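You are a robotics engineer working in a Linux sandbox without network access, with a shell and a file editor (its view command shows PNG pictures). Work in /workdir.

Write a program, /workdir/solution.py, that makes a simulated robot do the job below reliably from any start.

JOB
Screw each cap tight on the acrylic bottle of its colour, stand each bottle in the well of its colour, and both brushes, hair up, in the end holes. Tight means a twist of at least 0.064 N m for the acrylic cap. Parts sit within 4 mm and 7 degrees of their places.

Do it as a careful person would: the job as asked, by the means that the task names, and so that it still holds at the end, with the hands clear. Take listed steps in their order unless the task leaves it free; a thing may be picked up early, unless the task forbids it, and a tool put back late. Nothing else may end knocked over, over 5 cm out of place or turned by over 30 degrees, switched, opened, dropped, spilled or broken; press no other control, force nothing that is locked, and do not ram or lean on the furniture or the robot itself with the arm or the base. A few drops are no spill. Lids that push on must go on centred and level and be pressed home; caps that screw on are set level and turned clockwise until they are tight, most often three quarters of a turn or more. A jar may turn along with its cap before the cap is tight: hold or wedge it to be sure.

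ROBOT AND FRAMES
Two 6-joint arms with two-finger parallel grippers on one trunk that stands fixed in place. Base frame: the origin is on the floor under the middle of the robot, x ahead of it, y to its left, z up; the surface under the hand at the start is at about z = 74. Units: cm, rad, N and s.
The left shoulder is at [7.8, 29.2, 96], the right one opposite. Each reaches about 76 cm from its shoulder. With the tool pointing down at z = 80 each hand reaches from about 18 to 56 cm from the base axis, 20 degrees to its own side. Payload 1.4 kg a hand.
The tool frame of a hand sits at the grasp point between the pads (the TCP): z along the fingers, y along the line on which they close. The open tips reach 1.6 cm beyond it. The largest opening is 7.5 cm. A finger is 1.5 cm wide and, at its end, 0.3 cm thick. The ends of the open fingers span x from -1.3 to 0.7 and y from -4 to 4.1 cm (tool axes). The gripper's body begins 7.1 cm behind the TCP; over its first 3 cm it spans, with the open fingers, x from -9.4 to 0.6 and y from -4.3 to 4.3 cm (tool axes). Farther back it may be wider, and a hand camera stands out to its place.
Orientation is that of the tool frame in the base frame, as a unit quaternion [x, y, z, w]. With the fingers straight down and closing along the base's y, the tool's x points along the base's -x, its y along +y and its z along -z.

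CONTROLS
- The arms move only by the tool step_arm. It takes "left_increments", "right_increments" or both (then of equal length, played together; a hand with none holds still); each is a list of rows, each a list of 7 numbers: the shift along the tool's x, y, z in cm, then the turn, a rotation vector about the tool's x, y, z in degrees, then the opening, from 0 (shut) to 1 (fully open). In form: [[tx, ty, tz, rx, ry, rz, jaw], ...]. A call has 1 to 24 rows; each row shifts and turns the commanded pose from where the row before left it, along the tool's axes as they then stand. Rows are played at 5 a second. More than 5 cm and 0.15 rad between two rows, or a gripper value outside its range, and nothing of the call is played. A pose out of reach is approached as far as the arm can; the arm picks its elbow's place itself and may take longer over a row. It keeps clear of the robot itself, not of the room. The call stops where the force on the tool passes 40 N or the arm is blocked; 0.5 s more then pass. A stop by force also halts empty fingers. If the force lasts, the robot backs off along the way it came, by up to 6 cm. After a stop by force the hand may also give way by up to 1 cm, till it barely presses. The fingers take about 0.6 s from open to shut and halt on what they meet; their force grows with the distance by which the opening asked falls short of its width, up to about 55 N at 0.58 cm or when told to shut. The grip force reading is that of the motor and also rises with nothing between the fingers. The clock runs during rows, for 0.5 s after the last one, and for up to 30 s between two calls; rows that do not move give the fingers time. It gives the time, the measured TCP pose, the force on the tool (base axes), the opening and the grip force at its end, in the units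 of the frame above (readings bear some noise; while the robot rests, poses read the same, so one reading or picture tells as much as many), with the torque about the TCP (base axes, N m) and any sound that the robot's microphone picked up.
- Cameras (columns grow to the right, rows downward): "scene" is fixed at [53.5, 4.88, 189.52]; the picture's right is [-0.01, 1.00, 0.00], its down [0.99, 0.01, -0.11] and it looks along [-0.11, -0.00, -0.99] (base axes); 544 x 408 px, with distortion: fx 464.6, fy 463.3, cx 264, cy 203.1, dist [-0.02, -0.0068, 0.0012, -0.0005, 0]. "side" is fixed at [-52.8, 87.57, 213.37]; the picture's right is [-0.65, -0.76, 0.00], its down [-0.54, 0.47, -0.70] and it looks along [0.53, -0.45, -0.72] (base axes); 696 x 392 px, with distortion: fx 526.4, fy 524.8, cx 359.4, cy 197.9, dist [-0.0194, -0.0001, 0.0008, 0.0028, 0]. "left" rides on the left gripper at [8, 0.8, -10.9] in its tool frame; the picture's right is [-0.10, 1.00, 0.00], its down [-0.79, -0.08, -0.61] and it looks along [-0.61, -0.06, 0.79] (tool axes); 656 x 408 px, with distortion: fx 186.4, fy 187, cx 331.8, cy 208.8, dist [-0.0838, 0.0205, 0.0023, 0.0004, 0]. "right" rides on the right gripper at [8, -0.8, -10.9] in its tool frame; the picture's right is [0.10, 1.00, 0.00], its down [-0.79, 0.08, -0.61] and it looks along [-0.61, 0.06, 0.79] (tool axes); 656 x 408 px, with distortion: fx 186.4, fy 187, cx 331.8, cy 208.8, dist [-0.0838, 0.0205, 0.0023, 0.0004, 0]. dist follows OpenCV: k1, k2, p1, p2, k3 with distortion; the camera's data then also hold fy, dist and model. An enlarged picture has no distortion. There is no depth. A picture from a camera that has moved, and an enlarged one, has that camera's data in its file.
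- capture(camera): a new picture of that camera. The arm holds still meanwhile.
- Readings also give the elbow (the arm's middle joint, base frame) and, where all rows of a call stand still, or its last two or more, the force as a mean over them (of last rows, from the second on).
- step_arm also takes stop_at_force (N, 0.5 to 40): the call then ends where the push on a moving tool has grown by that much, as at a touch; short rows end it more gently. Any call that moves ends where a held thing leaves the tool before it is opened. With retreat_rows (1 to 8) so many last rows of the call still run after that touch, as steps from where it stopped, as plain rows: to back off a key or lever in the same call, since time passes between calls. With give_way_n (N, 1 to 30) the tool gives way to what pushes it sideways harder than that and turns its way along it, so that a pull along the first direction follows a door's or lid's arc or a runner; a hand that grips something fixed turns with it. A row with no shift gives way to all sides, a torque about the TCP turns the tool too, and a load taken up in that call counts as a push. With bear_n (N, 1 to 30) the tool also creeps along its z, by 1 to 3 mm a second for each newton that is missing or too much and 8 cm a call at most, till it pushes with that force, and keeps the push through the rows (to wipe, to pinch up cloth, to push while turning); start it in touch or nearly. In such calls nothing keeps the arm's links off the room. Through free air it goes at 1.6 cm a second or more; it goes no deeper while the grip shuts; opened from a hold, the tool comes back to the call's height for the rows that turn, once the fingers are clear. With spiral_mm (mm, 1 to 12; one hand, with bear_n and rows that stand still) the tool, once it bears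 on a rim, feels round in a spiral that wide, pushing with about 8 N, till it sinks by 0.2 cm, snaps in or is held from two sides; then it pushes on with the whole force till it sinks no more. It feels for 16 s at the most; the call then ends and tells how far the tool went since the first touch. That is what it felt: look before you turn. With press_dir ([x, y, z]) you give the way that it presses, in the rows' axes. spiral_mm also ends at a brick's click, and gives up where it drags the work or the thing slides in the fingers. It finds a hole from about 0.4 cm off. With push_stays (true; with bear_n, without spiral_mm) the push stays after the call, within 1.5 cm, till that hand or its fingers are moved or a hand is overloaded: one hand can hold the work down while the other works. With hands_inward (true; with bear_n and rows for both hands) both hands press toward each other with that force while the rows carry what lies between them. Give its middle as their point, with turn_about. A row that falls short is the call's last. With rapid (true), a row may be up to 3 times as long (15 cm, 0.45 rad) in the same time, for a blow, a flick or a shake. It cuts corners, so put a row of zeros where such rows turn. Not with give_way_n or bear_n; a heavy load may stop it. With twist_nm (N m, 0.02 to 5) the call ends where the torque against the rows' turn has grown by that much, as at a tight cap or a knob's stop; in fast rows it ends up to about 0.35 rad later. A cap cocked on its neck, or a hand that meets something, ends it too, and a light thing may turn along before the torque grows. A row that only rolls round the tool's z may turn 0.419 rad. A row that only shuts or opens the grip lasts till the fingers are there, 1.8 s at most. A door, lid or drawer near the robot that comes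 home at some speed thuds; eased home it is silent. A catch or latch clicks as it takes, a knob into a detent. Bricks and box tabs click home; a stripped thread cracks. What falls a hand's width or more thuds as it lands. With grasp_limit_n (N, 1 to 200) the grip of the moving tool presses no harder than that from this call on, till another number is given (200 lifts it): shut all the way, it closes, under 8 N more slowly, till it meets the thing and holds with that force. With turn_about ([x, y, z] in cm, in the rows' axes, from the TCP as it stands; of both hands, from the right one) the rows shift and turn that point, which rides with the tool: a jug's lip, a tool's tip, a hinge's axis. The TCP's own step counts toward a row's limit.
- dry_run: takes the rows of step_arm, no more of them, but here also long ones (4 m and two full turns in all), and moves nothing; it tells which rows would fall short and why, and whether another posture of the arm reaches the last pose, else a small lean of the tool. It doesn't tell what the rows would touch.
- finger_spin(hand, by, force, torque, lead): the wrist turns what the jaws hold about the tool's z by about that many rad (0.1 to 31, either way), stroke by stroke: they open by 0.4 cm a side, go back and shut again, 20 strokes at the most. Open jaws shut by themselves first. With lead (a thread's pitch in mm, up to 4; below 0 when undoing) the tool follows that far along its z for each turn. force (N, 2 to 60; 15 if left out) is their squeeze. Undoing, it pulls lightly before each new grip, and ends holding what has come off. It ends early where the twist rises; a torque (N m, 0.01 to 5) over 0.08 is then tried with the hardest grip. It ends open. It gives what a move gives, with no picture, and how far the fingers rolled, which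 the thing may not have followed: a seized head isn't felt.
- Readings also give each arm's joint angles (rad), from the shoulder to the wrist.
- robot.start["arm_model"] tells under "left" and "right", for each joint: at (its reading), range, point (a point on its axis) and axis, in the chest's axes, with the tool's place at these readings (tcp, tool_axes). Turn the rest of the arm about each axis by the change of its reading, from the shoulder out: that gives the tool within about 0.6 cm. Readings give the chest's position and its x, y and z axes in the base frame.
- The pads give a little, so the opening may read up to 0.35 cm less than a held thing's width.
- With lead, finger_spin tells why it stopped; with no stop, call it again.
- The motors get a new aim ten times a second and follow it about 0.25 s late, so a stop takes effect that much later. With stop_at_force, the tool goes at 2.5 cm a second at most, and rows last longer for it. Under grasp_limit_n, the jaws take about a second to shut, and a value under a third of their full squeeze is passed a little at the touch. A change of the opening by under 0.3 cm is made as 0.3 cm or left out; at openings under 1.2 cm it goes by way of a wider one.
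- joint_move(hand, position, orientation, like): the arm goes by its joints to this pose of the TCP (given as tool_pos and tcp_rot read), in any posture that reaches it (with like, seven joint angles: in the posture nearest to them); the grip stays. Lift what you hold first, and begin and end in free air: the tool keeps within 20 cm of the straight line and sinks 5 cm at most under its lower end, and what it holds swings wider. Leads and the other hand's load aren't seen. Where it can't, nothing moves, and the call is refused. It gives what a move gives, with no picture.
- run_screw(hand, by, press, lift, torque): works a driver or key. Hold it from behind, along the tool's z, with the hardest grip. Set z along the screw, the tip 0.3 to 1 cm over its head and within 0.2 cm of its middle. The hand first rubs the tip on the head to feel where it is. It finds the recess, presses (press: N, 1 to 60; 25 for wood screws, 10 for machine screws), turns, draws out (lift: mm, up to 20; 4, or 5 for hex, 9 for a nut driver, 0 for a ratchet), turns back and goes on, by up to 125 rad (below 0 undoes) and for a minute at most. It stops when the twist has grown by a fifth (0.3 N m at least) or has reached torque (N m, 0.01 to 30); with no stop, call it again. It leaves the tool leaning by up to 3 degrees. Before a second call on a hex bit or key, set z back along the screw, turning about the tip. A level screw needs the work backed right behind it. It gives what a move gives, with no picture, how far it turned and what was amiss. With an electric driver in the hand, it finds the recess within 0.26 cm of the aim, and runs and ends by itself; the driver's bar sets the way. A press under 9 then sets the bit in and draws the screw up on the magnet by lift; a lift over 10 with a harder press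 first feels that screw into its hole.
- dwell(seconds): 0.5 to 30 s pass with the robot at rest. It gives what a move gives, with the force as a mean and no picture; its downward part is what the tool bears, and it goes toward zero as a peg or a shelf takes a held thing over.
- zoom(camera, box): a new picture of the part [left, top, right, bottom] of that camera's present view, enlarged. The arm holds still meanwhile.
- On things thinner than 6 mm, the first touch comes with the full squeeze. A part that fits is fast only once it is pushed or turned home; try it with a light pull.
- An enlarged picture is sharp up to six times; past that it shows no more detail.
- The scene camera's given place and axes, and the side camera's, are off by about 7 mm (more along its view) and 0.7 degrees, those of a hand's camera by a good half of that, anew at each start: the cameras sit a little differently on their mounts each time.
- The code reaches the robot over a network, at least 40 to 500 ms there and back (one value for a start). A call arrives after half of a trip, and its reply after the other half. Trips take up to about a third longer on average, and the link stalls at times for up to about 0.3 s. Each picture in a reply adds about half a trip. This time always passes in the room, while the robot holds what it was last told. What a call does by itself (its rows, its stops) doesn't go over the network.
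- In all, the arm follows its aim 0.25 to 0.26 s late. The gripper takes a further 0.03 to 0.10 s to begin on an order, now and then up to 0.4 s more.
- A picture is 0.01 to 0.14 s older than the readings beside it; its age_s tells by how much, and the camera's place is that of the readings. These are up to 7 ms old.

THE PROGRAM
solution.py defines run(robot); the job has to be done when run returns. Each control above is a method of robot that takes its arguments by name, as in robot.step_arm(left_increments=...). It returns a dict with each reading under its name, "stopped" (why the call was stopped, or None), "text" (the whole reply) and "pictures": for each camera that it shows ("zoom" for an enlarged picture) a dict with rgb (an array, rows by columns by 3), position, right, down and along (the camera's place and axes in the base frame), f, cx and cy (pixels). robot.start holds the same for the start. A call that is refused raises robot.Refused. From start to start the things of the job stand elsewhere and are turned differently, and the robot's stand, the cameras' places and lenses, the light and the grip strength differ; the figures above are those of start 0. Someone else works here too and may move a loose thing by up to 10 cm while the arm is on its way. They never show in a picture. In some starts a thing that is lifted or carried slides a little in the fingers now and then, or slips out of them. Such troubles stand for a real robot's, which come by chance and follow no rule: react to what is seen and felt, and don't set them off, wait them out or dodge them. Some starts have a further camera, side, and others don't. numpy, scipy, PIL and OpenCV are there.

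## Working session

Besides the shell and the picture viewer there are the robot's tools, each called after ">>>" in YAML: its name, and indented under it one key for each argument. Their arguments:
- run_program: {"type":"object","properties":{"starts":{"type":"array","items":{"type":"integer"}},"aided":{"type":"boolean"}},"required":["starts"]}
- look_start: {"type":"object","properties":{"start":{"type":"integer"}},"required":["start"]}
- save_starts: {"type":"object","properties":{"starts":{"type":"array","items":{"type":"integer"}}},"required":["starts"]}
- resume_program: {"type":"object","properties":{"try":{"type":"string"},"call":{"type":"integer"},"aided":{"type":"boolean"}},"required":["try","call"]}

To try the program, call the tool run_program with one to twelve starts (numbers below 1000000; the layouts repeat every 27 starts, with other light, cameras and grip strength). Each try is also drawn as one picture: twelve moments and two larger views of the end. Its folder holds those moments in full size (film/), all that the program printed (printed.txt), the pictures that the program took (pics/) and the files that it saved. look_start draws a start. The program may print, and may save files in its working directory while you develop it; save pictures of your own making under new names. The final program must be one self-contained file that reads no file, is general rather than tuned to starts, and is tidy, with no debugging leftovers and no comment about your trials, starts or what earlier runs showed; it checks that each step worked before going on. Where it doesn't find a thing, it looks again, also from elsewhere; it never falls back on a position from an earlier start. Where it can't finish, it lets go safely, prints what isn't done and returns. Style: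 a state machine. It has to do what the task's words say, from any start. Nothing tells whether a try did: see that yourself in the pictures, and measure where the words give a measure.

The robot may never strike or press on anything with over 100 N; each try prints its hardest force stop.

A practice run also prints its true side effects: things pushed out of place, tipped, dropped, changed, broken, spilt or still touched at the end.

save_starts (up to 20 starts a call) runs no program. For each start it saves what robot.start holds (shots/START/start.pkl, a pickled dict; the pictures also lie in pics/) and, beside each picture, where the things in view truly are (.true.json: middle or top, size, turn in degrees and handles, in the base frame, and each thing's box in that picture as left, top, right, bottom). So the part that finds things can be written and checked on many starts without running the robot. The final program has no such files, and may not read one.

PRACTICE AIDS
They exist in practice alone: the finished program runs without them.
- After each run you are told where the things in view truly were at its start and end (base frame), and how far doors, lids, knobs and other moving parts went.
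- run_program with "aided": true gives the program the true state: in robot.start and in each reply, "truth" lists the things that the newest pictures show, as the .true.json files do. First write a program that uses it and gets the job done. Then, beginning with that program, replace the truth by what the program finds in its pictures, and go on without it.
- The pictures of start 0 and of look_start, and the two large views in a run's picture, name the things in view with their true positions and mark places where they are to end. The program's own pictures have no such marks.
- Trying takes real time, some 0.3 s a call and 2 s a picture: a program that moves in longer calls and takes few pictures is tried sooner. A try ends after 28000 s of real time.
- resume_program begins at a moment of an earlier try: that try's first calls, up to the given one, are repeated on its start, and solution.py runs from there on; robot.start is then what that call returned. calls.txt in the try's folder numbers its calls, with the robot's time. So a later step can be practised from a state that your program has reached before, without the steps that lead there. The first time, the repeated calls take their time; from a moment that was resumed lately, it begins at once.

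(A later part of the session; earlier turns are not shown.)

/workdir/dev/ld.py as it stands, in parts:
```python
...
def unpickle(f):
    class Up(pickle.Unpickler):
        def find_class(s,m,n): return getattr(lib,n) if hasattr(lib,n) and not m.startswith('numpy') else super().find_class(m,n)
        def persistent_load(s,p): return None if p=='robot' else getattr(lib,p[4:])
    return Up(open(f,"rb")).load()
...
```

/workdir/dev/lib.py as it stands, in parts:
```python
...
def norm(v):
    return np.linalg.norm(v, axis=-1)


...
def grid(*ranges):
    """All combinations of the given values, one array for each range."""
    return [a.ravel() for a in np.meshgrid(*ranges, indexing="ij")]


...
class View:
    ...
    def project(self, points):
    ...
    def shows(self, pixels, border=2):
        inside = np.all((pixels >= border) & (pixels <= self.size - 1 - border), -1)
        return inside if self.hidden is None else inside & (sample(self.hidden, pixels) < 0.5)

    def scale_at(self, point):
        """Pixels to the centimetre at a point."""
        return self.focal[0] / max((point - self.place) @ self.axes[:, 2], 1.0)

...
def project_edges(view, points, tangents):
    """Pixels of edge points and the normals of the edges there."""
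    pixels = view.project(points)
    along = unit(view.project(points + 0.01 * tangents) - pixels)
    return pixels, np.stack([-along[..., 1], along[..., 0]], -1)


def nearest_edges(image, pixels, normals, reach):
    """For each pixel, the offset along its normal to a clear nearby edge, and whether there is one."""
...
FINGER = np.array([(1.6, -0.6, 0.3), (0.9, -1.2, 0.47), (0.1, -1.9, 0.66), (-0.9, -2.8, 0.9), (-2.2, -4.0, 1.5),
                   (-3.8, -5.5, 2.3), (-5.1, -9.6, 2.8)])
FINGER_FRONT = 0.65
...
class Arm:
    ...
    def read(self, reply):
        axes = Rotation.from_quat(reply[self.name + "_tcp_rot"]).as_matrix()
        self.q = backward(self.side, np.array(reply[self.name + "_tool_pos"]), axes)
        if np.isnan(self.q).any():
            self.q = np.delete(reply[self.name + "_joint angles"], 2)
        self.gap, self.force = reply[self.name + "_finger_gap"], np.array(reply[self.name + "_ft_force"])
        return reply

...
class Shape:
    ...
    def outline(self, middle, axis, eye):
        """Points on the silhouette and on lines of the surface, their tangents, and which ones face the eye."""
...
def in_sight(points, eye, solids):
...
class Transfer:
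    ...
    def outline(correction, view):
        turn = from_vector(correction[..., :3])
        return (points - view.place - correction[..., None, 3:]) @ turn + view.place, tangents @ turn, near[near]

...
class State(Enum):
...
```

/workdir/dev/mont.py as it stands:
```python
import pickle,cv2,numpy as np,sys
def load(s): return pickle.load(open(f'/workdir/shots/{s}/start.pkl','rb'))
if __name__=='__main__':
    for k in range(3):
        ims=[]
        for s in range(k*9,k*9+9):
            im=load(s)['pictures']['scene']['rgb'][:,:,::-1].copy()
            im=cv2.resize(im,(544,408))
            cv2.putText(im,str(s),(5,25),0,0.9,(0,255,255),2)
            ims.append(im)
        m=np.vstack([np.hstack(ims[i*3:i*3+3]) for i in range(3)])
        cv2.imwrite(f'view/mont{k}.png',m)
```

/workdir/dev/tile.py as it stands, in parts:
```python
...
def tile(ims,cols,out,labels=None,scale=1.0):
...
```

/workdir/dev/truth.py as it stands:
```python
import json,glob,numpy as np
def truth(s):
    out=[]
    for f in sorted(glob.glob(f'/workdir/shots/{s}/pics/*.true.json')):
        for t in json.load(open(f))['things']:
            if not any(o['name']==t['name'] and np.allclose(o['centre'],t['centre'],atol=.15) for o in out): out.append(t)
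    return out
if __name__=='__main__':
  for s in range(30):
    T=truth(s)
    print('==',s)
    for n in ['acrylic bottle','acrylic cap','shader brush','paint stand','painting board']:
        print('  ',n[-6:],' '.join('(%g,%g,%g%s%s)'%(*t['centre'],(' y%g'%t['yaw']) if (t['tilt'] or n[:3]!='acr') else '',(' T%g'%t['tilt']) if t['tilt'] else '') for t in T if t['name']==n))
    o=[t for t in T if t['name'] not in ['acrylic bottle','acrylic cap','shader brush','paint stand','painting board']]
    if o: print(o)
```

```bash
cd /workdir; for r in runs/011* runs/012* runs/013*; do echo == $r; cat $r/log.txt | cut -c1-200 | tail -32; done | head -150
```

```text
== runs/011_start6
turn 1 6 [27.15 -5.14 84.48] roll -88 [0.4, -4.5, 11.1] [0.02, 0.14, 0.06] 2.67 None None cap [27.3, -5.0, 83.7] -133.0 4 bot [27.0, -5.1, 79.1] -73.0 4 REL -420.0
   settle 0.08
regrip [26.96 -5.3  84.86] roll 87 [2.4, -3.0, 1.8] [0.02, -0.02, 0.0] 2.69 None None cap [26.8, -5.3, 83.7] -134.0 1 bot [26.8, -5.3, 79.0] -74.0 1 REL -420.0
press [26.81 -5.26 84.66] roll 87 [1.0, -0.2, 13.2] [0.06, -0.04, 0.02] 2.69 None None cap [26.7, -5.3, 83.7] -133.0 1 bot [26.7, -5.3, 79.0] -73.0 1 REL -420.0
turn 2 1 [26.81 -5.37 84.6 ] roll 58 [-1.1, 5.7, 10.1] [-0.03, -0.07, 0.05] 2.69 None None cap [26.7, -5.3, 83.6] -164.0 0 bot [26.7, -5.3, 79.0] -73.0 0 REL -451.0
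turn 2 2 [26.79 -5.45 84.61] roll 29 [-1.8, 2.9, 9.2] [0.03, 0.02, 0.06] 2.69 None None cap [26.7, -5.2, 83.6] 165.0 1 bot [26.7, -5.2, 79.0] -74.0 1 REL -481.0
turn 2 3 [26.75 -5.48 84.58] roll 1 [-2.0, 3.7, 10.8] [0.03, 0.02, 0.08] 2.69 None None cap [26.7, -5.1, 83.6] 134.0 1 bot [26.7, -5.2, 79.0] -75.0 1 REL -511.0
turn 2 4 [26.75 -5.42 84.59] roll -28 [2.9, -5.8, 11.4] [0.01, 0.09, 0.06] 2.69 None None cap [26.7, -5.1, 83.6] 102.0 1 bot [26.7, -5.2, 79.0] -75.0 1 REL -543.0
turn 2 5 [26.73 -5.33 84.55] roll -57 [1.2, -4.3, 12.5] [0.03, 0.16, 0.06] 2.69 None None cap [26.8, -5.0, 83.6] 71.0 1 bot [26.7, -5.1, 79.0] -76.0 1 REL -573.0
turn 2 6 [26.86 -5.16 84.5 ] roll -87 [-1.2, -4.3, 13.8] [-0.01, 0.18, 0.05] 2.69 None None cap [27.1, -5.0, 83.6] 40.0 3 bot [26.9, -5.1, 79.1] -77.0 3 REL -603.0
   settle 0.04
regrip [27.   -5.4  84.64] roll 88 [0.4, -1.3, 0.6] [0.06, 0.0, -0.03] 2.71 None None cap [26.8, -5.5, 83.5] 39.0 1 bot [26.8, -5.4, 79.0] -77.0 1 REL -604.0
press [26.83 -5.29 84.4 ] roll 88 [2.2, -0.9, 9.8] [0.03, -0.03, 0.01] 2.71 None None cap [26.7, -5.4, 83.5] 39.0 0 bot [26.7, -5.4, 79.0] -77.0 0 REL -604.0
turn 3 1 [26.89 -5.46 84.38] roll 58 [-2.5, 5.4, 5.8] [-0.02, 0.0, 0.05] 2.71 None None cap [26.7, -5.4, 83.5] 9.0 0 bot [26.7, -5.4, 79.0] -77.0 0 REL -634.0
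turn 3 2 [26.88 -5.53 84.35] roll 29 [-4.1, 5.5, 7.4] [0.04, 0.02, 0.06] 2.71 None None cap [26.7, -5.3, 83.5] -23.0 1 bot [26.7, -5.3, 79.0] -78.0 1 REL -665.0
turn 3 3 [26.81 -5.54 84.34] roll 1 [-3.9, 5.8, 8.3] [-0.03, 0.02, 0.08] 2.71 None None cap [26.7, -5.2, 83.5] -54.0 1 bot [26.7, -5.3, 79.0] -79.0 1 REL -695.0
turn 3 4 [26.79 -5.51 84.37] roll -28 [2.1, -6.3, 9.6] [0.01, 0.07, 0.07] 2.71 None None cap [26.7, -5.1, 83.4] -86.0 2 bot [26.7, -5.2, 79.0] -80.0 2 REL -726.0
turn 3 5 [26.79 -5.22 84.32] roll -57 [-0.2, -4.0, 10.7] [-0.02, 0.11, 0.13] 2.71 None None cap [26.9, -4.8, 83.4] -117.0 3 bot [26.8, -5.0, 79.1] -86.0 3 REL -751.0
turn 3 6 [26.79 -4.6  84.3 ] roll -87 [0.4, -3.5, 10.2] [0.02, 0.11, 0.12] 2.71 None None cap [27.2, -4.3, 83.4] -148.0 3 bot [26.9, -4.3, 79.1] -117.0 3 REL -751.0
   settle 0.03
regrip [27.01 -5.39 84.56] roll 88 [-1.6, 2.3, 0.5] [0.02, -0.06, 0.06] 2.69 None None cap [27.1, -5.3, 83.4] -150.0 1 bot [27.0, -5.2, 79.0] -119.0 1 REL -751.0
press [26.84 -5.35 84.39] roll 88 [2.9, -2.0, 11.6] [0.06, -0.08, -0.03] 2.69 None None cap [27.0, -5.2, 83.4] -150.0 0 bot [27.0, -5.2, 79.0] -118.0 0 REL -752.0
turn 4 1 [26.87 -5.71 84.39] roll 59 [-3.1, 3.5, 8.0] [0.08, 0.02, 0.08] 2.69 None None cap [27.0, -5.6, 83.4] -180.0 1 bot [27.0, -5.6, 79.0] -146.0 1 REL -754.0
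turn 4 2 [26.59 -5.37 84.4 ] roll 29 [-2.9, 6.1, 7.5] [-0.1, -0.08, 0.07] 2.69 None None cap [26.7, -5.2, 83.4] 148.0 0 bot [26.7, -5.2, 79.0] -178.0 0 REL -754.0
turn 4 3 [26.66 -5.28 84.4 ] roll 1 [0.7, -1.0, 9.6] [-0.02, 0.03, 0.12] 2.69 None None cap [26.8, -5.1, 83.4] 117.0 0 bot [26.8, -5.1, 79.0] 154.0 0 REL -757.0
turn 4 4 [26.64 -4.9  84.41] roll -27 [1.9, -2.6, 9.0] [-0.13, 0.07, 0.11] 2.69 None None cap [26.8, -4.7, 83.4] 86.0 0 bot [26.8, -4.7, 79.0] 124.0 0 REL -758.0
turn 4 5 [26.98 -4.77 84.37] roll -57 [1.6, -4.0, 12.2] [-0.1, 0.14, 0.13] 2.69 None None cap [27.2, -4.5, 83.4] 54.0 0 bot [27.2, -4.5, 79.0] 93.0 0 REL -759.0
turn 4 6 [27.27 -4.89 84.4 ] roll -87 [2.2, -2.4, 9.8] [-0.04, 0.18, 0.11] 2.69 None None cap [27.6, -4.7, 83.4] 22.0 1 bot [27.6, -4.7, 79.0] 61.0 0 REL -759.0
   settle 0.05
regrip [26.97 -5.44 84.43] roll 88 [1.0, -0.3, 2.6] [0.04, -0.05, 0.03] 2.67 None None cap [27.0, -5.4, 83.4] 22.0 0 bot [27.0, -5.3, 79.0] 61.0 0 REL -759.0
press [26.86 -5.42 84.3 ] roll 88 [-1.3, 3.1, 9.1] [0.02, -0.03, -0.04] 2.67 None None cap [27.0, -5.4, 83.4] 22.0 0 bot [27.0, -5.4, 79.0] 61.0 0 REL -759.0
up [27.   -5.23 90.29] roll 88 [-1.0, 0.4, -2.3] [-0.07, -0.02, 0.04] 4.45 None None cap [27.0, -5.3, 83.4] 22.0 0 bot [27.0, -5.3, 79.0] 61.0 0 REL -759.0
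== runs/012_start6
turn 2 2 [26.88 -5.35 84.41] roll -88 [-0.3, -2.9, 14.3] [0.0, 0.0, 0.04] 2.67  None cap [27.0, -5.2, 83.5] 37.0 0 bot [27.0, -5.2, 79.0] -67.0 0 REL -616.0 [ 1.  5.  3. -6. -2. 23.]
   settle 0.06
regrip [27.2  -5.48 84.84] roll 87 [-3.1, 1.7, 0.0] [-0.02, -0.02, 0.04] 2.71  None cap [27.2, -5.4, 83.5] 37.0 2 bot [27.1, -5.3, 79.0] -67.0 2 REL -616.0 
press [27.   -5.28 84.58] roll 88 [-3.1, 4.0, 11.2] [-0.05, -0.08, -0.03] 2.69  None cap [27.0, -5.3, 83.5] 37.0 0 bot [27.0, -5.3, 79.0] -67.0 0 REL -616.0 [ -1.  -0.  12. -12.   1.  -3.]
turn 3 0 [26.88 -5.43 84.52] roll 29 [-2.0, 3.8, 11.8] [-0.15, -0.08, 0.08] 2.69  None cap [27.0, -5.3, 83.4] -25.0 0 bot [27.0, -5.3, 79.0] -67.0 0 REL -678.0 [-1.  7.  0.  0. -6. 20.]
turn 3 1 [26.83 -5.42 84.51] roll -29 [1.9, -5.2, 12.5] [0.03, 0.11, 0.09] 2.69  None cap [27.0, -5.2, 83.4] -88.0 0 bot [27.0, -5.2, 79.0] -68.0 0 REL -740.0 [ 1.  2.  5. -7. -3. 18.]
turn 3 2 [26.96 -4.99 84.5 ] roll -88 [1.7, -2.8, 12.0] [-0.08, 0.11, 0.06] 2.69  None cap [27.1, -4.8, 83.4] -151.0 1 bot [27.1, -4.8, 79.0] -109.0 1 REL -762.0 [-2.  4.  3.  6.  4. 22.]
   settle 0.07
regrip [26.92 -5.2  84.63] roll 88 [-2.8, 3.8, 0.3] [0.0, 0.05, 0.01] 2.67  None cap [27.2, -4.9, 83.4] -152.0 1 bot [27.2, -4.8, 79.1] -110.0 1 REL -762.0 
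press [26.96 -5.07 84.39] roll 88 [1.8, -2.2, 15.3] [0.01, -0.17, 0.03] 2.67  None cap [27.3, -4.8, 83.4] -152.0 1 bot [27.2, -4.8, 79.0] -110.0 1 REL -762.0 [-2.  3.  4.  5.  6. -1.]
turn 4 0 [27.   -5.51 84.38] roll 28 [-1.4, 2.2, 12.1] [-0.09, -0.18, 0.14] 2.69  None cap [27.4, -5.5, 83.4] 146.0 0 bot [27.4, -5.5, 79.0] -172.0 0 REL -762.0 [ -0.  11. -11.   5.  -2.  12.]
turn 4 1 [26.76 -5.22 84.39] roll -28 [2.0, -4.3, 15.7] [-0.1, 0.11, 0.14] 2.69  None cap [27.0, -5.3, 83.4] 83.0 0 bot [27.0, -5.3, 79.0] 129.0 0 REL -766.0 [ 3. -3. 12. -5.  8. 30.]
turn 4 2 [27.06 -5.29 84.36] roll -88 [0.4, -3.4, 14.9] [-0.08, 0.19, 0.13] 2.69  None cap [27.1, -5.3, 83.4] 20.0 0 bot [27.1, -5.3, 79.0] 66.0 0 REL -766.0 [  1.  -1.   8. -12.   9.  27.]
   settle 0.03
regrip [26.99 -5.45 84.58] roll 88 [2.4, -4.0, -1.1] [0.08, 0.0, -0.03] 2.67  None cap [27.1, -5.3, 83.4] 20.0 0 bot [27.1, -5.3, 79.0] 66.0 0 REL -766.0 
press [26.93 -5.32 84.33] roll 88 [1.7, -1.3, 12.6] [0.0, -0.06, 0.03] 2.67  None cap [27.1, -5.3, 83.4] 20.0 0 bot [27.1, -5.3, 79.0] 66.0 0 REL -766.0 [ 2.  3.  5. -3.  5.  3.]
F 20 twist 0.09 [26.7  -5.35 84.3 ] roll 34 [-2.8, 3.8, 11.5] [-0.02, -0.09, 0.13] 2.67  None cap [26.8, -5.2, 83.4] -37.0 1 bot [26.8, -5.3, 79.0] 10.0 0 REL -767.0 [ -0.   3.   9.  -3. -10.  18.]
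   settle 0.05
regrip [26.92 -5.27 84.58] roll 88 [-0.4, -0.6, -0.3] [-0.02, -0.05, 0.03] 2.65  None cap [26.8, -5.3, 83.4] -36.0 0 bot [26.8, -5.3, 79.0] 10.0 0 REL -766.0 
F 20 twist 0.13 [27.03 -5.54 84.33] roll 34 [-1.1, 4.5, 12.6] [-0.13, -0.1, 0.16] 2.65  None cap [26.9, -5.3, 83.4] -93.0 0 bot [26.9, -5.3, 79.0] -47.0 0 REL -766.0 [-1.  9. -5. -2. -0. 21.]
   settle 0.06
regrip [27.03 -5.39 84.64] roll 88 [-5.1, 6.4, -0.2] [-0.01, -0.02, 0.06] 2.67  None cap [27.0, -5.4, 83.4] -94.0 1 bot [27.0, -5.4, 79.0] -47.0 1 REL -767.0 
F 28 twist 0.13 [26.94 -5.42 84.56] roll 77 [3.2, -3.9, 5.5] [-0.07, -0.13, -0.07] 2.67 stopped in row 3 (left hand): the torque grew by the amount asked; the None cap [27.0, -5.4, 83.4] -104.0 0 bot 
   settle 0.06
regrip [27.07 -5.45 84.54] roll 88 [4.6, -5.8, -0.3] [0.02, 0.04, 0.02] 2.67  None cap [27.0, -5.4, 83.4] -104.0 1 bot [27.0, -5.4, 79.0] -51.0 0 REL -773.0 
F 28 twist 0.17 [26.5  -5.52 84.19] roll 34 [-2.6, 2.1, 15.3] [-0.05, -0.05, 0.15] 2.67  None cap [26.4, -5.3, 83.4] -160.0 0 bot [26.4, -5.4, 79.0] -108.0 0 REL -772.0 [  3.  11.   1.   3. -16.  26.]
   settle 0.07
regrip [26.99 -5.32 84.63] roll 88 [3.6, -5.8, -0.2] [0.01, -0.05, -0.01] 2.67  None cap [26.5, -5.6, 83.4] -160.0 2 bot [26.4, -5.5, 79.0] -108.0 2 REL -772.0 
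F 28 twist 0.25 [26.83 -6.26 84.31] roll 35 [0.5, 0.9, 18.1] [-0.05, 0.05, 0.18] 2.65  None cap [26.4, -6.1, 83.4] 145.0 2 bot [26.5, -6.2, 79.0] -162.0 2 REL -773.0 [  1.  11.  -7. -19. -29.  32.]
   settle 0.03
regrip [27.08 -5.44 84.61] roll 88 [3.8, -3.8, 2.8] [0.09, -0.03, 0.0] 2.52  None cap [26.4, -6.0, 83.4] 146.0 2 bot [26.5, -6.1, 79.0] -161.0 2 REL -773.0 
up [26.98 -5.28 89.88] roll 88 [0.2, 0.8, -2.9] [-0.03, -0.07, -0.03] 4.51  None cap [26.6, -6.3, 83.4] 147.0 0 bot [26.6, -6.3, 79.0] -160.0 0 REL -773.0 
== runs/013_start6
turn 1 0 [26.74 -3.54 84.37] roll 42 22.6 0.04 []  None cap [26.8, -3.5, 83.8] 4.0 0 bot [26.9, -3.5, 79.0] -65.0 0 REL -291.0 [ -2.   9.   5. -11.  -0.  19.]
turn 1 1 [26.62 -3.54 84.27] roll -2 21.3 0.08 []  None cap [26.8, -3.4, 83.7] -44.0 1 bot [26.8, -3.4, 79.0] -66.0 1 REL -338.0 [ -1.  11.   5. -11.  -3.  16.]
turn 1 2 [26.67 -3.58 84.28] roll -45 21.3 0.02 []  None cap [26.8, -3.4, 83.7] -92.0 0 bot [26.8, -3.4, 79.0] -66.0 0 REL -386.0 [ -1.  10.   2. -12.  -4.  15.]
turn 1 3 [26.6  -3.33 84.18] roll -90 21.9 0.06 []  None cap [26.9, -3.4, 83.6] -140.0 0 bot [26.9, -3.4, 79.0] -67.0 0 REL -433.0 [ -2.   8.  10. -12.  -5.  11.]
open [26.81 -3.48 84.67] roll -92 21.9 0.06 []  None cap [26.8, -3.3, 83.7] -140.0 0 bot [26.8, -3.3, 79.0] -67.0 0 REL -433.0 
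   settle 0.06
regrip [26.81 -3.35 84.85] roll 86 0.5 -0.07 []  None cap [26.8, -3.3, 83.7] -140.0 0 bot [26.8, -3.3, 79.0] -67.0 0 REL -433.0 
press [26.66 -3.16 84.13] roll 86 20.9 0.02 []  None cap [26.8, -3.3, 83.6] -139.0 0 bot [26.8, -3.3, 79.0] -66.0 0 REL -433.0 [ -1.   9.  17. -19.  -4.   4.]
turn 2 0 [26.7  -3.3  84.05] roll 42 17.9 0.08 []  None cap [26.8, -3.2, 83.6] 174.0 0 bot [26.8, -3.3, 79.0] -67.0 0 REL -479.0 [ -2.  14.  10. -16.  -6.  19.]
turn 2 1 [26.67 -3.38 84.01] roll -2 16.9 0.07 []  None cap [26.8, -3.2, 83.6] 126.0 1 bot [26.8, -3.2, 79.0] -67.0 1 REL -527.0 [ -2.  15.   6. -15.  -9.  16.]
turn 2 2 [26.59 -3.33 83.91] roll -45 16.6 0.07 []  None cap [26.8, -3.2, 83.5] 79.0 1 bot [26.8, -3.2, 79.0] -68.0 0 REL -573.0 [  0.  11.  15. -24.  -8.  17.]
turn 2 3 [26.61 -3.21 83.82] roll -91 17.4 0.03 []  None cap [26.8, -3.2, 83.5] 32.0 0 bot [26.8, -3.2, 79.0] -68.0 0 REL -620.0 [  0.  13.  16. -24.  -8.  13.]
open [26.8  -3.35 84.47] roll -92 17.4 0.03 []  None cap [26.8, -3.2, 83.5] 31.0 0 bot [26.8, -3.2, 79.0] -69.0 0 REL -620.0 
   settle 0.05
regrip [26.9  -3.15 84.77] roll 86 0.3 0.0 []  None cap [26.8, -3.2, 83.5] 31.0 0 bot [26.8, -3.2, 79.0] -69.0 0 REL -620.0 
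press [26.75 -2.99 84.36] roll 86 22.6 0.03 []  None cap [26.8, -3.2, 83.5] 31.0 0 bot [26.8, -3.2, 79.0] -69.0 0 REL -620.0 [-4.  8.  5. -2. -4.  2.]
turn 3 0 [26.62 -3.02 84.24] roll 42 24.9 0.08 [0.06, 0.1, 0.07, 0.06]  None cap [26.7, -3.1, 83.5] -17.0 1 bot [26.7, -3.1, 79.0] -70.0 1 REL -667.0 [-3.  8. 10. -3. -6. 22.]
turn 3 1 [26.68 -3.22 84.33] roll -2 24.1 0.1 [0.09, 0.07, 0.02, 0.1]  None cap [26.7, -3.0, 83.4] -65.0 1 bot [26.7, -3.0, 79.0] -71.0 1 REL -714.0 [-2. 13. -6.  3. -9. 12.]
turn 3 2 [26.61 -3.11 84.23] roll -45 23.5 0.14 [0.05, 0.03, 0.08, 0.08]  None cap [26.8, -3.0, 83.4] -112.0 1 bot [26.7, -3.0, 79.0] -73.0 1 REL -759.0 [ 1. 10.  1. -2.  1. 25.]
turn 3 3 [26.75 -2.55 84.24] roll -90 22.3 0.14 [0.05, 0.06, 0.02, 0.02]  None cap [27.3, -2.5, 83.4] -159.0 2 bot [27.2, -2.4, 79.0] -112.0 1 REL -767.0 [-1.  6.  9.  4. 12. 33.]
open [26.87 -2.95 84.63] roll -91 22.3 0.14 []  None cap [27.2, -2.3, 83.4] -160.0 0 bot [27.2, -2.3, 79.0] -113.0 0 REL -767.0 
   settle 0.08
regrip [27.16 -2.31 84.72] roll 84 0.7 0.02 []  None cap [27.1, -2.3, 83.4] -160.0 0 bot [27.1, -2.3, 79.0] -113.0 0 REL -767.0 
press [26.97 -2.03 84.19] roll 84 24.4 0.0 []  None cap [27.1, -2.3, 83.4] -159.0 0 bot [27.1, -2.3, 79.0] -112.0 0 REL -767.0 [ -4.   6.  15. -10. -10.  -6.]
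turn 4 0 [26.77 -2.45 84.29] roll 41 23.0 0.18 [0.09, 0.05, 0.09, 0.05]  None cap [26.7, -2.4, 83.4] 154.0 1 bot [26.7, -2.4, 79.0] -152.0 1 REL -774.0 [ -1.   8.   8.  -3. -22.  36.]
turn 4 1 [26.18 -1.9  84.32] roll -2 22.3 0.18 [0.12, 0.09, 0.05, 0.05]  None cap [26.1, -1.6, 83.4] 106.0 1 bot [26.0, -1.6, 79.0] 160.0 1 REL -774.0 [  0.   8.   9.  22. -28.  37.]
turn 4 2 [26.23 -1.02 84.34] roll -45 24.6 0.2 [0.07, 0.1, 0.06, 0.03]  None cap [26.4, -0.6, 83.4] 59.0 2 bot [26.3, -0.5, 79.0] 113.0 2 REL -774.0 [ 2.  6. 10. 44. -3. 41.]
turn 4 3 [26.93 -0.43 84.29] roll -91 25.3 0.15 [0.05, 0.08, 0.07, 0.1]  None cap [27.5, -0.2, 83.4] 12.0 3 bot [27.4, 0.0, 79.0] 66.0 3 REL -774.0 [-2.  2. 18. 43. 31. 30.]
open [27.27 -1.99 84.6 ] roll -92 25.3 0.15 []  None cap [27.4, -1.6, 83.4] 12.0 0 bot [27.4, -1.6, 79.0] 66.0 0 REL -774.0 
   settle 0.06
regrip [27.44 -1.57 84.62] roll 84 0.0 -0.01 []  None cap [27.3, -1.6, 83.4] 12.0 0 bot [27.4, -1.6, 79.0] 66.0 0 REL -774.0 
up [27.25 -1.4  89.91] roll 83 -2.9 0.04 []  None cap [27.4, -1.6, 83.4] 12.0 0 bot [27.4, -1.6, 79.0] 66.0 0 REL -774.0 
```

```bash
cd /workdir; sed -n '400,411p' runs/019_start2/calls.txt | cut -c1-900; grep -n "joints allow" runs/019_start2/log.txt | sed -n '1,3p' | cut -c1-400
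```

```text
400 710.0 s step_arm
401 711.2 s step_arm
402 712.4 s step_arm
403 714.1 s step_arm
404 715.5 s step_arm
405 716.5 s step_arm
406 718.3 s step_arm
407 718.4 s zoom
408 722.7 s step_arm
409 722.8 s zoom
410 724.6 s step_arm
411 725.8 s step_arm
2:   [call 3 {"right joints allow a turn about the tool's z of": [2.094, -2.094]}]
3:   [call 4 {"left joints allow a turn about the tool's z of": [2.094, -2.094]}]
5:   [call 7 {"right joints allow a turn about the tool's z of": [1.92, -2.269]}]
```

```bash
cd /workdir; python3 - <<'P'
import re
s=open('dev/ld.py').read()
s=s.replace("return None if p=='robot' else getattr(lib,p[4:])","return None if p=='robot' else lib.State[p[6:]] if p[:6]=='state:' else getattr(lib,p[4:])")
open('dev/ld.py','w').write(s)
P
ls runs/019_start2/pics | head -20; ls runs/019_start2/pics | wc -l; cat dev/t_fitv.py; cat dev/tile.py
```

```text
000_left.json
000_left.png
000_right.json
000_right.png
000_scene.json
000_scene.png
000_side.json
000_side.png
006_zoom.json
006_zoom.png
007_zoom.json
007_zoom.png
012_zoom.json
012_zoom.png
014_zoom.json
014_zoom.png
017_zoom.json
017_zoom.png
019_zoom.json
019_zoom.png
356
import sys,time; sys.path.insert(0,'/workdir/dev')
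from ld import *
def crop(v,th,im,size=200):
    c=v.project(th.middle); r=max(np.abs(v.project(th.corners(.1))-c).max()*.8,10)
    M=np.array([[size/2/r,0,size/2-c[0]*size/2/r],[0,size/2/r,size/2-c[1]*size/2/r]])
    out=cv2.warpAffine(np.clip(v.rgb[:,:,::-1]*1.5,0,255).astype(np.uint8),M,(size,size),flags=cv2.INTER_CUBIC)
    for t,col in im:
        p,_,u=t.shape.outline(t.middle,t.axis,v.place)
        for x in v.project(p[u]): cv2.circle(out,tuple((M@np.append(x,1)).round().astype(int).clip(-999,999)),1,col,-1)
    return out
if __name__=='__main__':
  s=int(sys.argv[1]); D=survey(s); T=D['true']; ims=[];labs=[]
  tag={**{id(v):'sw' for v in D['sweep']},**{id(v):'cal' for v in D['cal'][0]+D['cal'][1]},**{id(v):'ov' for v in D['over']}}
  for th in [T.bottles[2],T.bottles[4],T.bottles[1],T.caps[1],T.caps[4]]:
    vs=showing(D['sweep']+D['cal'][0]+D['cal'][1]+D['over'],th.middle,8)
    for k in range(8):
        ims.append(crop(vs[k],th,[(th,(0,255,0))]) if k<len(vs) else np.zeros((200,200,3),np.uint8)); labs.append('%s %.0f'%(tag[id(vs[k])],vs[k].scale_at(th.middle)) if k<len(vs) else '')
  tile(ims,8,'view/a.png',labs)
import cv2,numpy as np,sys
def tile(ims,cols,out,labels=None,scale=1.0):
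    ims=[cv2.imread(i) if isinstance(i,str) else i for i in ims]
    if scale!=1: ims=[cv2.resize(i,None,fx=scale,fy=scale,interpolation=cv2.INTER_AREA if scale<1 else cv2.INTER_CUBIC) for i in ims]
    h=max(i.shape[0] for i in ims); w=max(i.shape[1] for i in ims)
    rows=(len(ims)+cols-1)//cols
    M=np.zeros((rows*h,cols*w,3),np.uint8)
    for k,i in enumerate(ims):
        if i.ndim==2: i=cv2.cvtColor(i,cv2.COLOR_GRAY2BGR)
        r,c=divmod(k,cols); M[r*h:r*h+i.shape[0],c*w:c*w+i.shape[1]]=i
        if labels: cv2.putText(M,str(labels[k]),(c*w+4,r*h+16),0,0.5,(0,255,255),1)
    cv2.imwrite(out,M)
if __name__=='__main__':
    out,cols,scale=sys.argv[1],int(sys.argv[2]),float(sys.argv[3]); fs=sys.argv[4:]
    tile(fs,cols,out,[f.split('/')[-1][:-4] for f in fs],scale)
```

```bash
cd /workdir; cat > dev/t_rec.py <<'P'
import sys; sys.path.insert(0,'/workdir/dev')
from ld import *
def finger_mask(view):
    (tcp,axes),gap=view.hand
    mask=np.zeros(view.rgb.shape[:2],np.uint8)
    finger=np.array([(x,gap/2+y,z+0.05) for z,back,thick in FINGER for x in (back-0.1,FINGER_FRONT+0.1) for y in (-0.05,thick+0.15)])
    palm=np.stack(grid([-9.6,0.8],[-6,6],[-5.6,-8]),1)
    for part in (finger,finger*[1,-1,1],palm):
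        cv2.fillConvexPoly(mask,cv2.convexHull(np.clip(view.project(tcp+part@axes.T),-2e4,2e4).astype(np.int32)),1)
    return mask.astype(np.float32)
def picfile(run,v):
    for d in range(0,6):
        f='/workdir/runs/%s/pics/%03d_zoom.png'%(run,v.call-d)
        if os.path.exists(f) and np.allclose(json.load(open(f[:-4]+'.json'))['position'],v.stated_place,atol=.02) and abs(json.load(open(f[:-4]+'.json'))['f']-v.focal[0])<.5: return f
def hydrate(run,v):
    v.rgb=cv2.imread(picfile(run,v))[:,:,::-1].copy(); v.hidden=finger_mask(v) if hasattr(v,'hand') else None
    return v
def records(run): return unpickle('/workdir/runs/%s/rec.pkl'%run)
def show(v,th,solids=(),size=420,dots=True):
    p,t,u=th.shape.outline(th.middle,th.axis,v.place); px,n=project_edges(v,p,t)
    u=u&v.shows(px,4)&in_sight(p,v.place,solids); off,found=nearest_edges(v.softened,px,n,2.5)
    allp=v.project(p); c=(allp.min(0)+allp.max(0))/2; r=np.ptp(allp,axis=0).max()*.58
    M=np.array([[size/2/r,0,size/2-c[0]*size/2/r],[0,size/2/r,size/2-c[1]*size/2/r]])
    out=cv2.warpAffine(np.clip(v.rgb[:,:,::-1]*1.3,0,255).astype(np.uint8),M,(size,size),flags=cv2.INTER_CUBIC)
    if dots:
      for x,ok in zip(px[u],(found&(np.abs(off)<1.3))[u]): cv2.circle(out,tuple((M@np.append(x,1)).round().astype(int).clip(-999,999)),1 if ok else 2,(0,255,0) if ok else (0,0,255),-1)
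    return out
if __name__=='__main__':
    run=sys.argv[1]; R=records(run); ims=[];labs=[]
    for c in map(int,sys.argv[2:]):
        rs=[r for r in R if r['views'][0].call==c and r['slack']<.01]
        for name in sorted({r['thing'].shape.name for r in rs}):
            r=max([r for r in rs if r['thing'].shape.name==name],key=lambda r:r['share']); v=hydrate(run,r['views'][0])
            ims.append(show(v,r['out'],r['solids'])); labs.append('%d %.2f %.0fpx/cm'%(c,r['share'],v.scale_at(r['out'].middle)))
    tile(ims,4,'view/a.png',labs)
P
python3 dev/t_rec.py 019_start2 85 93 101 106 182 401 516
```

```text
[ WARN:0@0.257] global loadsave.cpp:275 findDecoder imread_(''): can't open/read file: check file path/integrity
Traceback (most recent call last):
  File "/workdir/dev/t_rec.py", line 33, in <module>
    r=max([r for r in rs if r['thing'].shape.name==name],key=lambda r:r['share']); v=hydrate(run,r['views'][0])
                                                                                     ~~~~~~~^^^^^^^^^^^^^^^^^^^
  File "/workdir/dev/t_rec.py", line 16, in hydrate
    v.rgb=cv2.imread(picfile(run,v))[:,:,::-1].copy(); v.hidden=finger_mask(v) if hasattr(v,'hand') else None
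          ~~~~~~~~~~~~~~~~~~~~~~~~~~^^^^^^^^^^
TypeError: 'NoneType' object is not subscriptable
```

View /workdir/view/a.png

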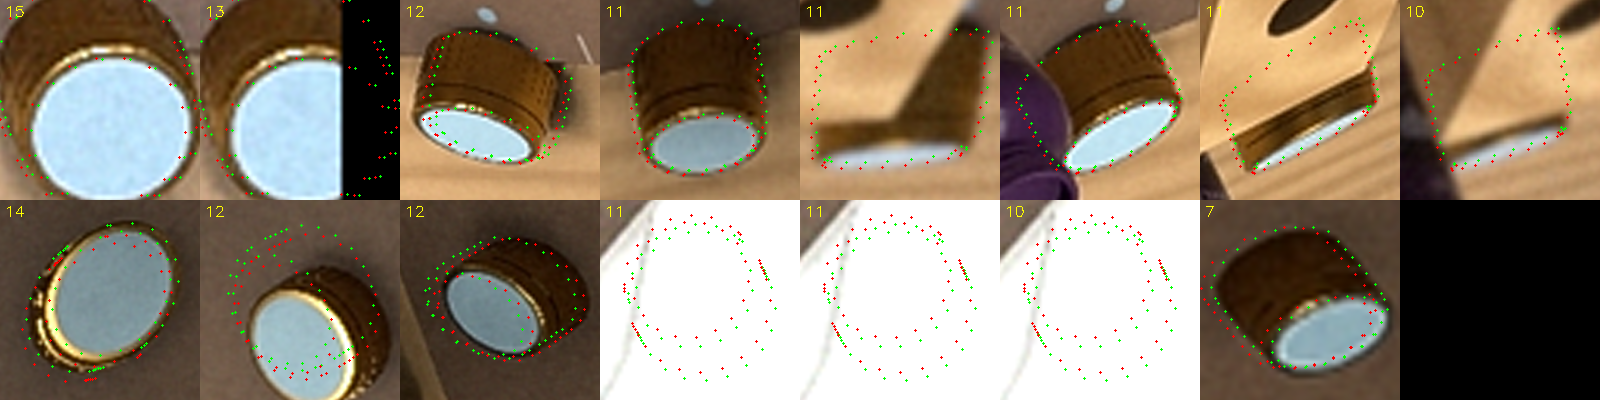

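```bash
cd /workdir; ls runs/019_start2/pics | grep png | tr '\n' ' ' | sed 's/_zoom.png//g'; cat runs/019_start2/pics/085_zoom.json; grep -c zoom runs/019_start2/calls.txt
```

```text
000_left.png 000_right.png 000_scene.png 000_side.png 006 007 012 014 017 019 023 026 030 034 041 043 046 050 054 056 059 061 065 066 067 068 069 070 071 072 073 076 078 080 083 088 090 093 095 098 100 103 106 113 115 124 127 130 139 140 141 142 143 144 145 146 147 149 152 154 156 161 163 165 167 170 172 174 177 191 202 213 227 240 251 261 270 271 272 273 274 275 276 277 278 280 282 284 286 291 293 295 297 299 301 304 307 310 311 312 313 314 315 316 317 318 320 322 324 326 331 333 335 337 339 341 344 347 357 358 359 360 361 362 363 364 365 367 369 372 374 378 380 382 384 386 388 391 394 397 398 399 400 401 402 403 404 405 407 409 411 413 418 420 422 424 426 428 431 434 441 443 452 454 457 468 477 490 500 512 522 532 542 553 563 566 569 576 174cat: runs/019_start2/pics/085_zoom.json: No such file or directory
```

```bash
cd /workdir; python3 - <<'P'
s=open('dev/t_rec.py').read()
a=s.index('def picfile'); b=s.index('def hydrate')
s=s[:a]+'''_IDX={}
def picfile(run,v):
    if run not in _IDX: _IDX[run]=[(f[:-5]+'.png',json.load(open(f))) for f in sorted(glob.glob('/workdir/runs/%s/pics/*_zoom.json'%run))]
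    return min(_IDX[run],key=lambda e:norm(e[1]['position']-v.stated_place)+10*norm(e[1]['along']-v.stated_axes[:,2])+abs(e[1]['f']-v.focal[0])+abs(e[1]['cx']-v.centre[0])+abs(e[1]['cy']-v.centre[1]))[0]
'''+s[b:]
open('dev/t_rec.py','w').write(s)
P
python3 dev/t_rec.py 019_start2 85 93 101 106 182 401 516
```

```text
(no output)
```

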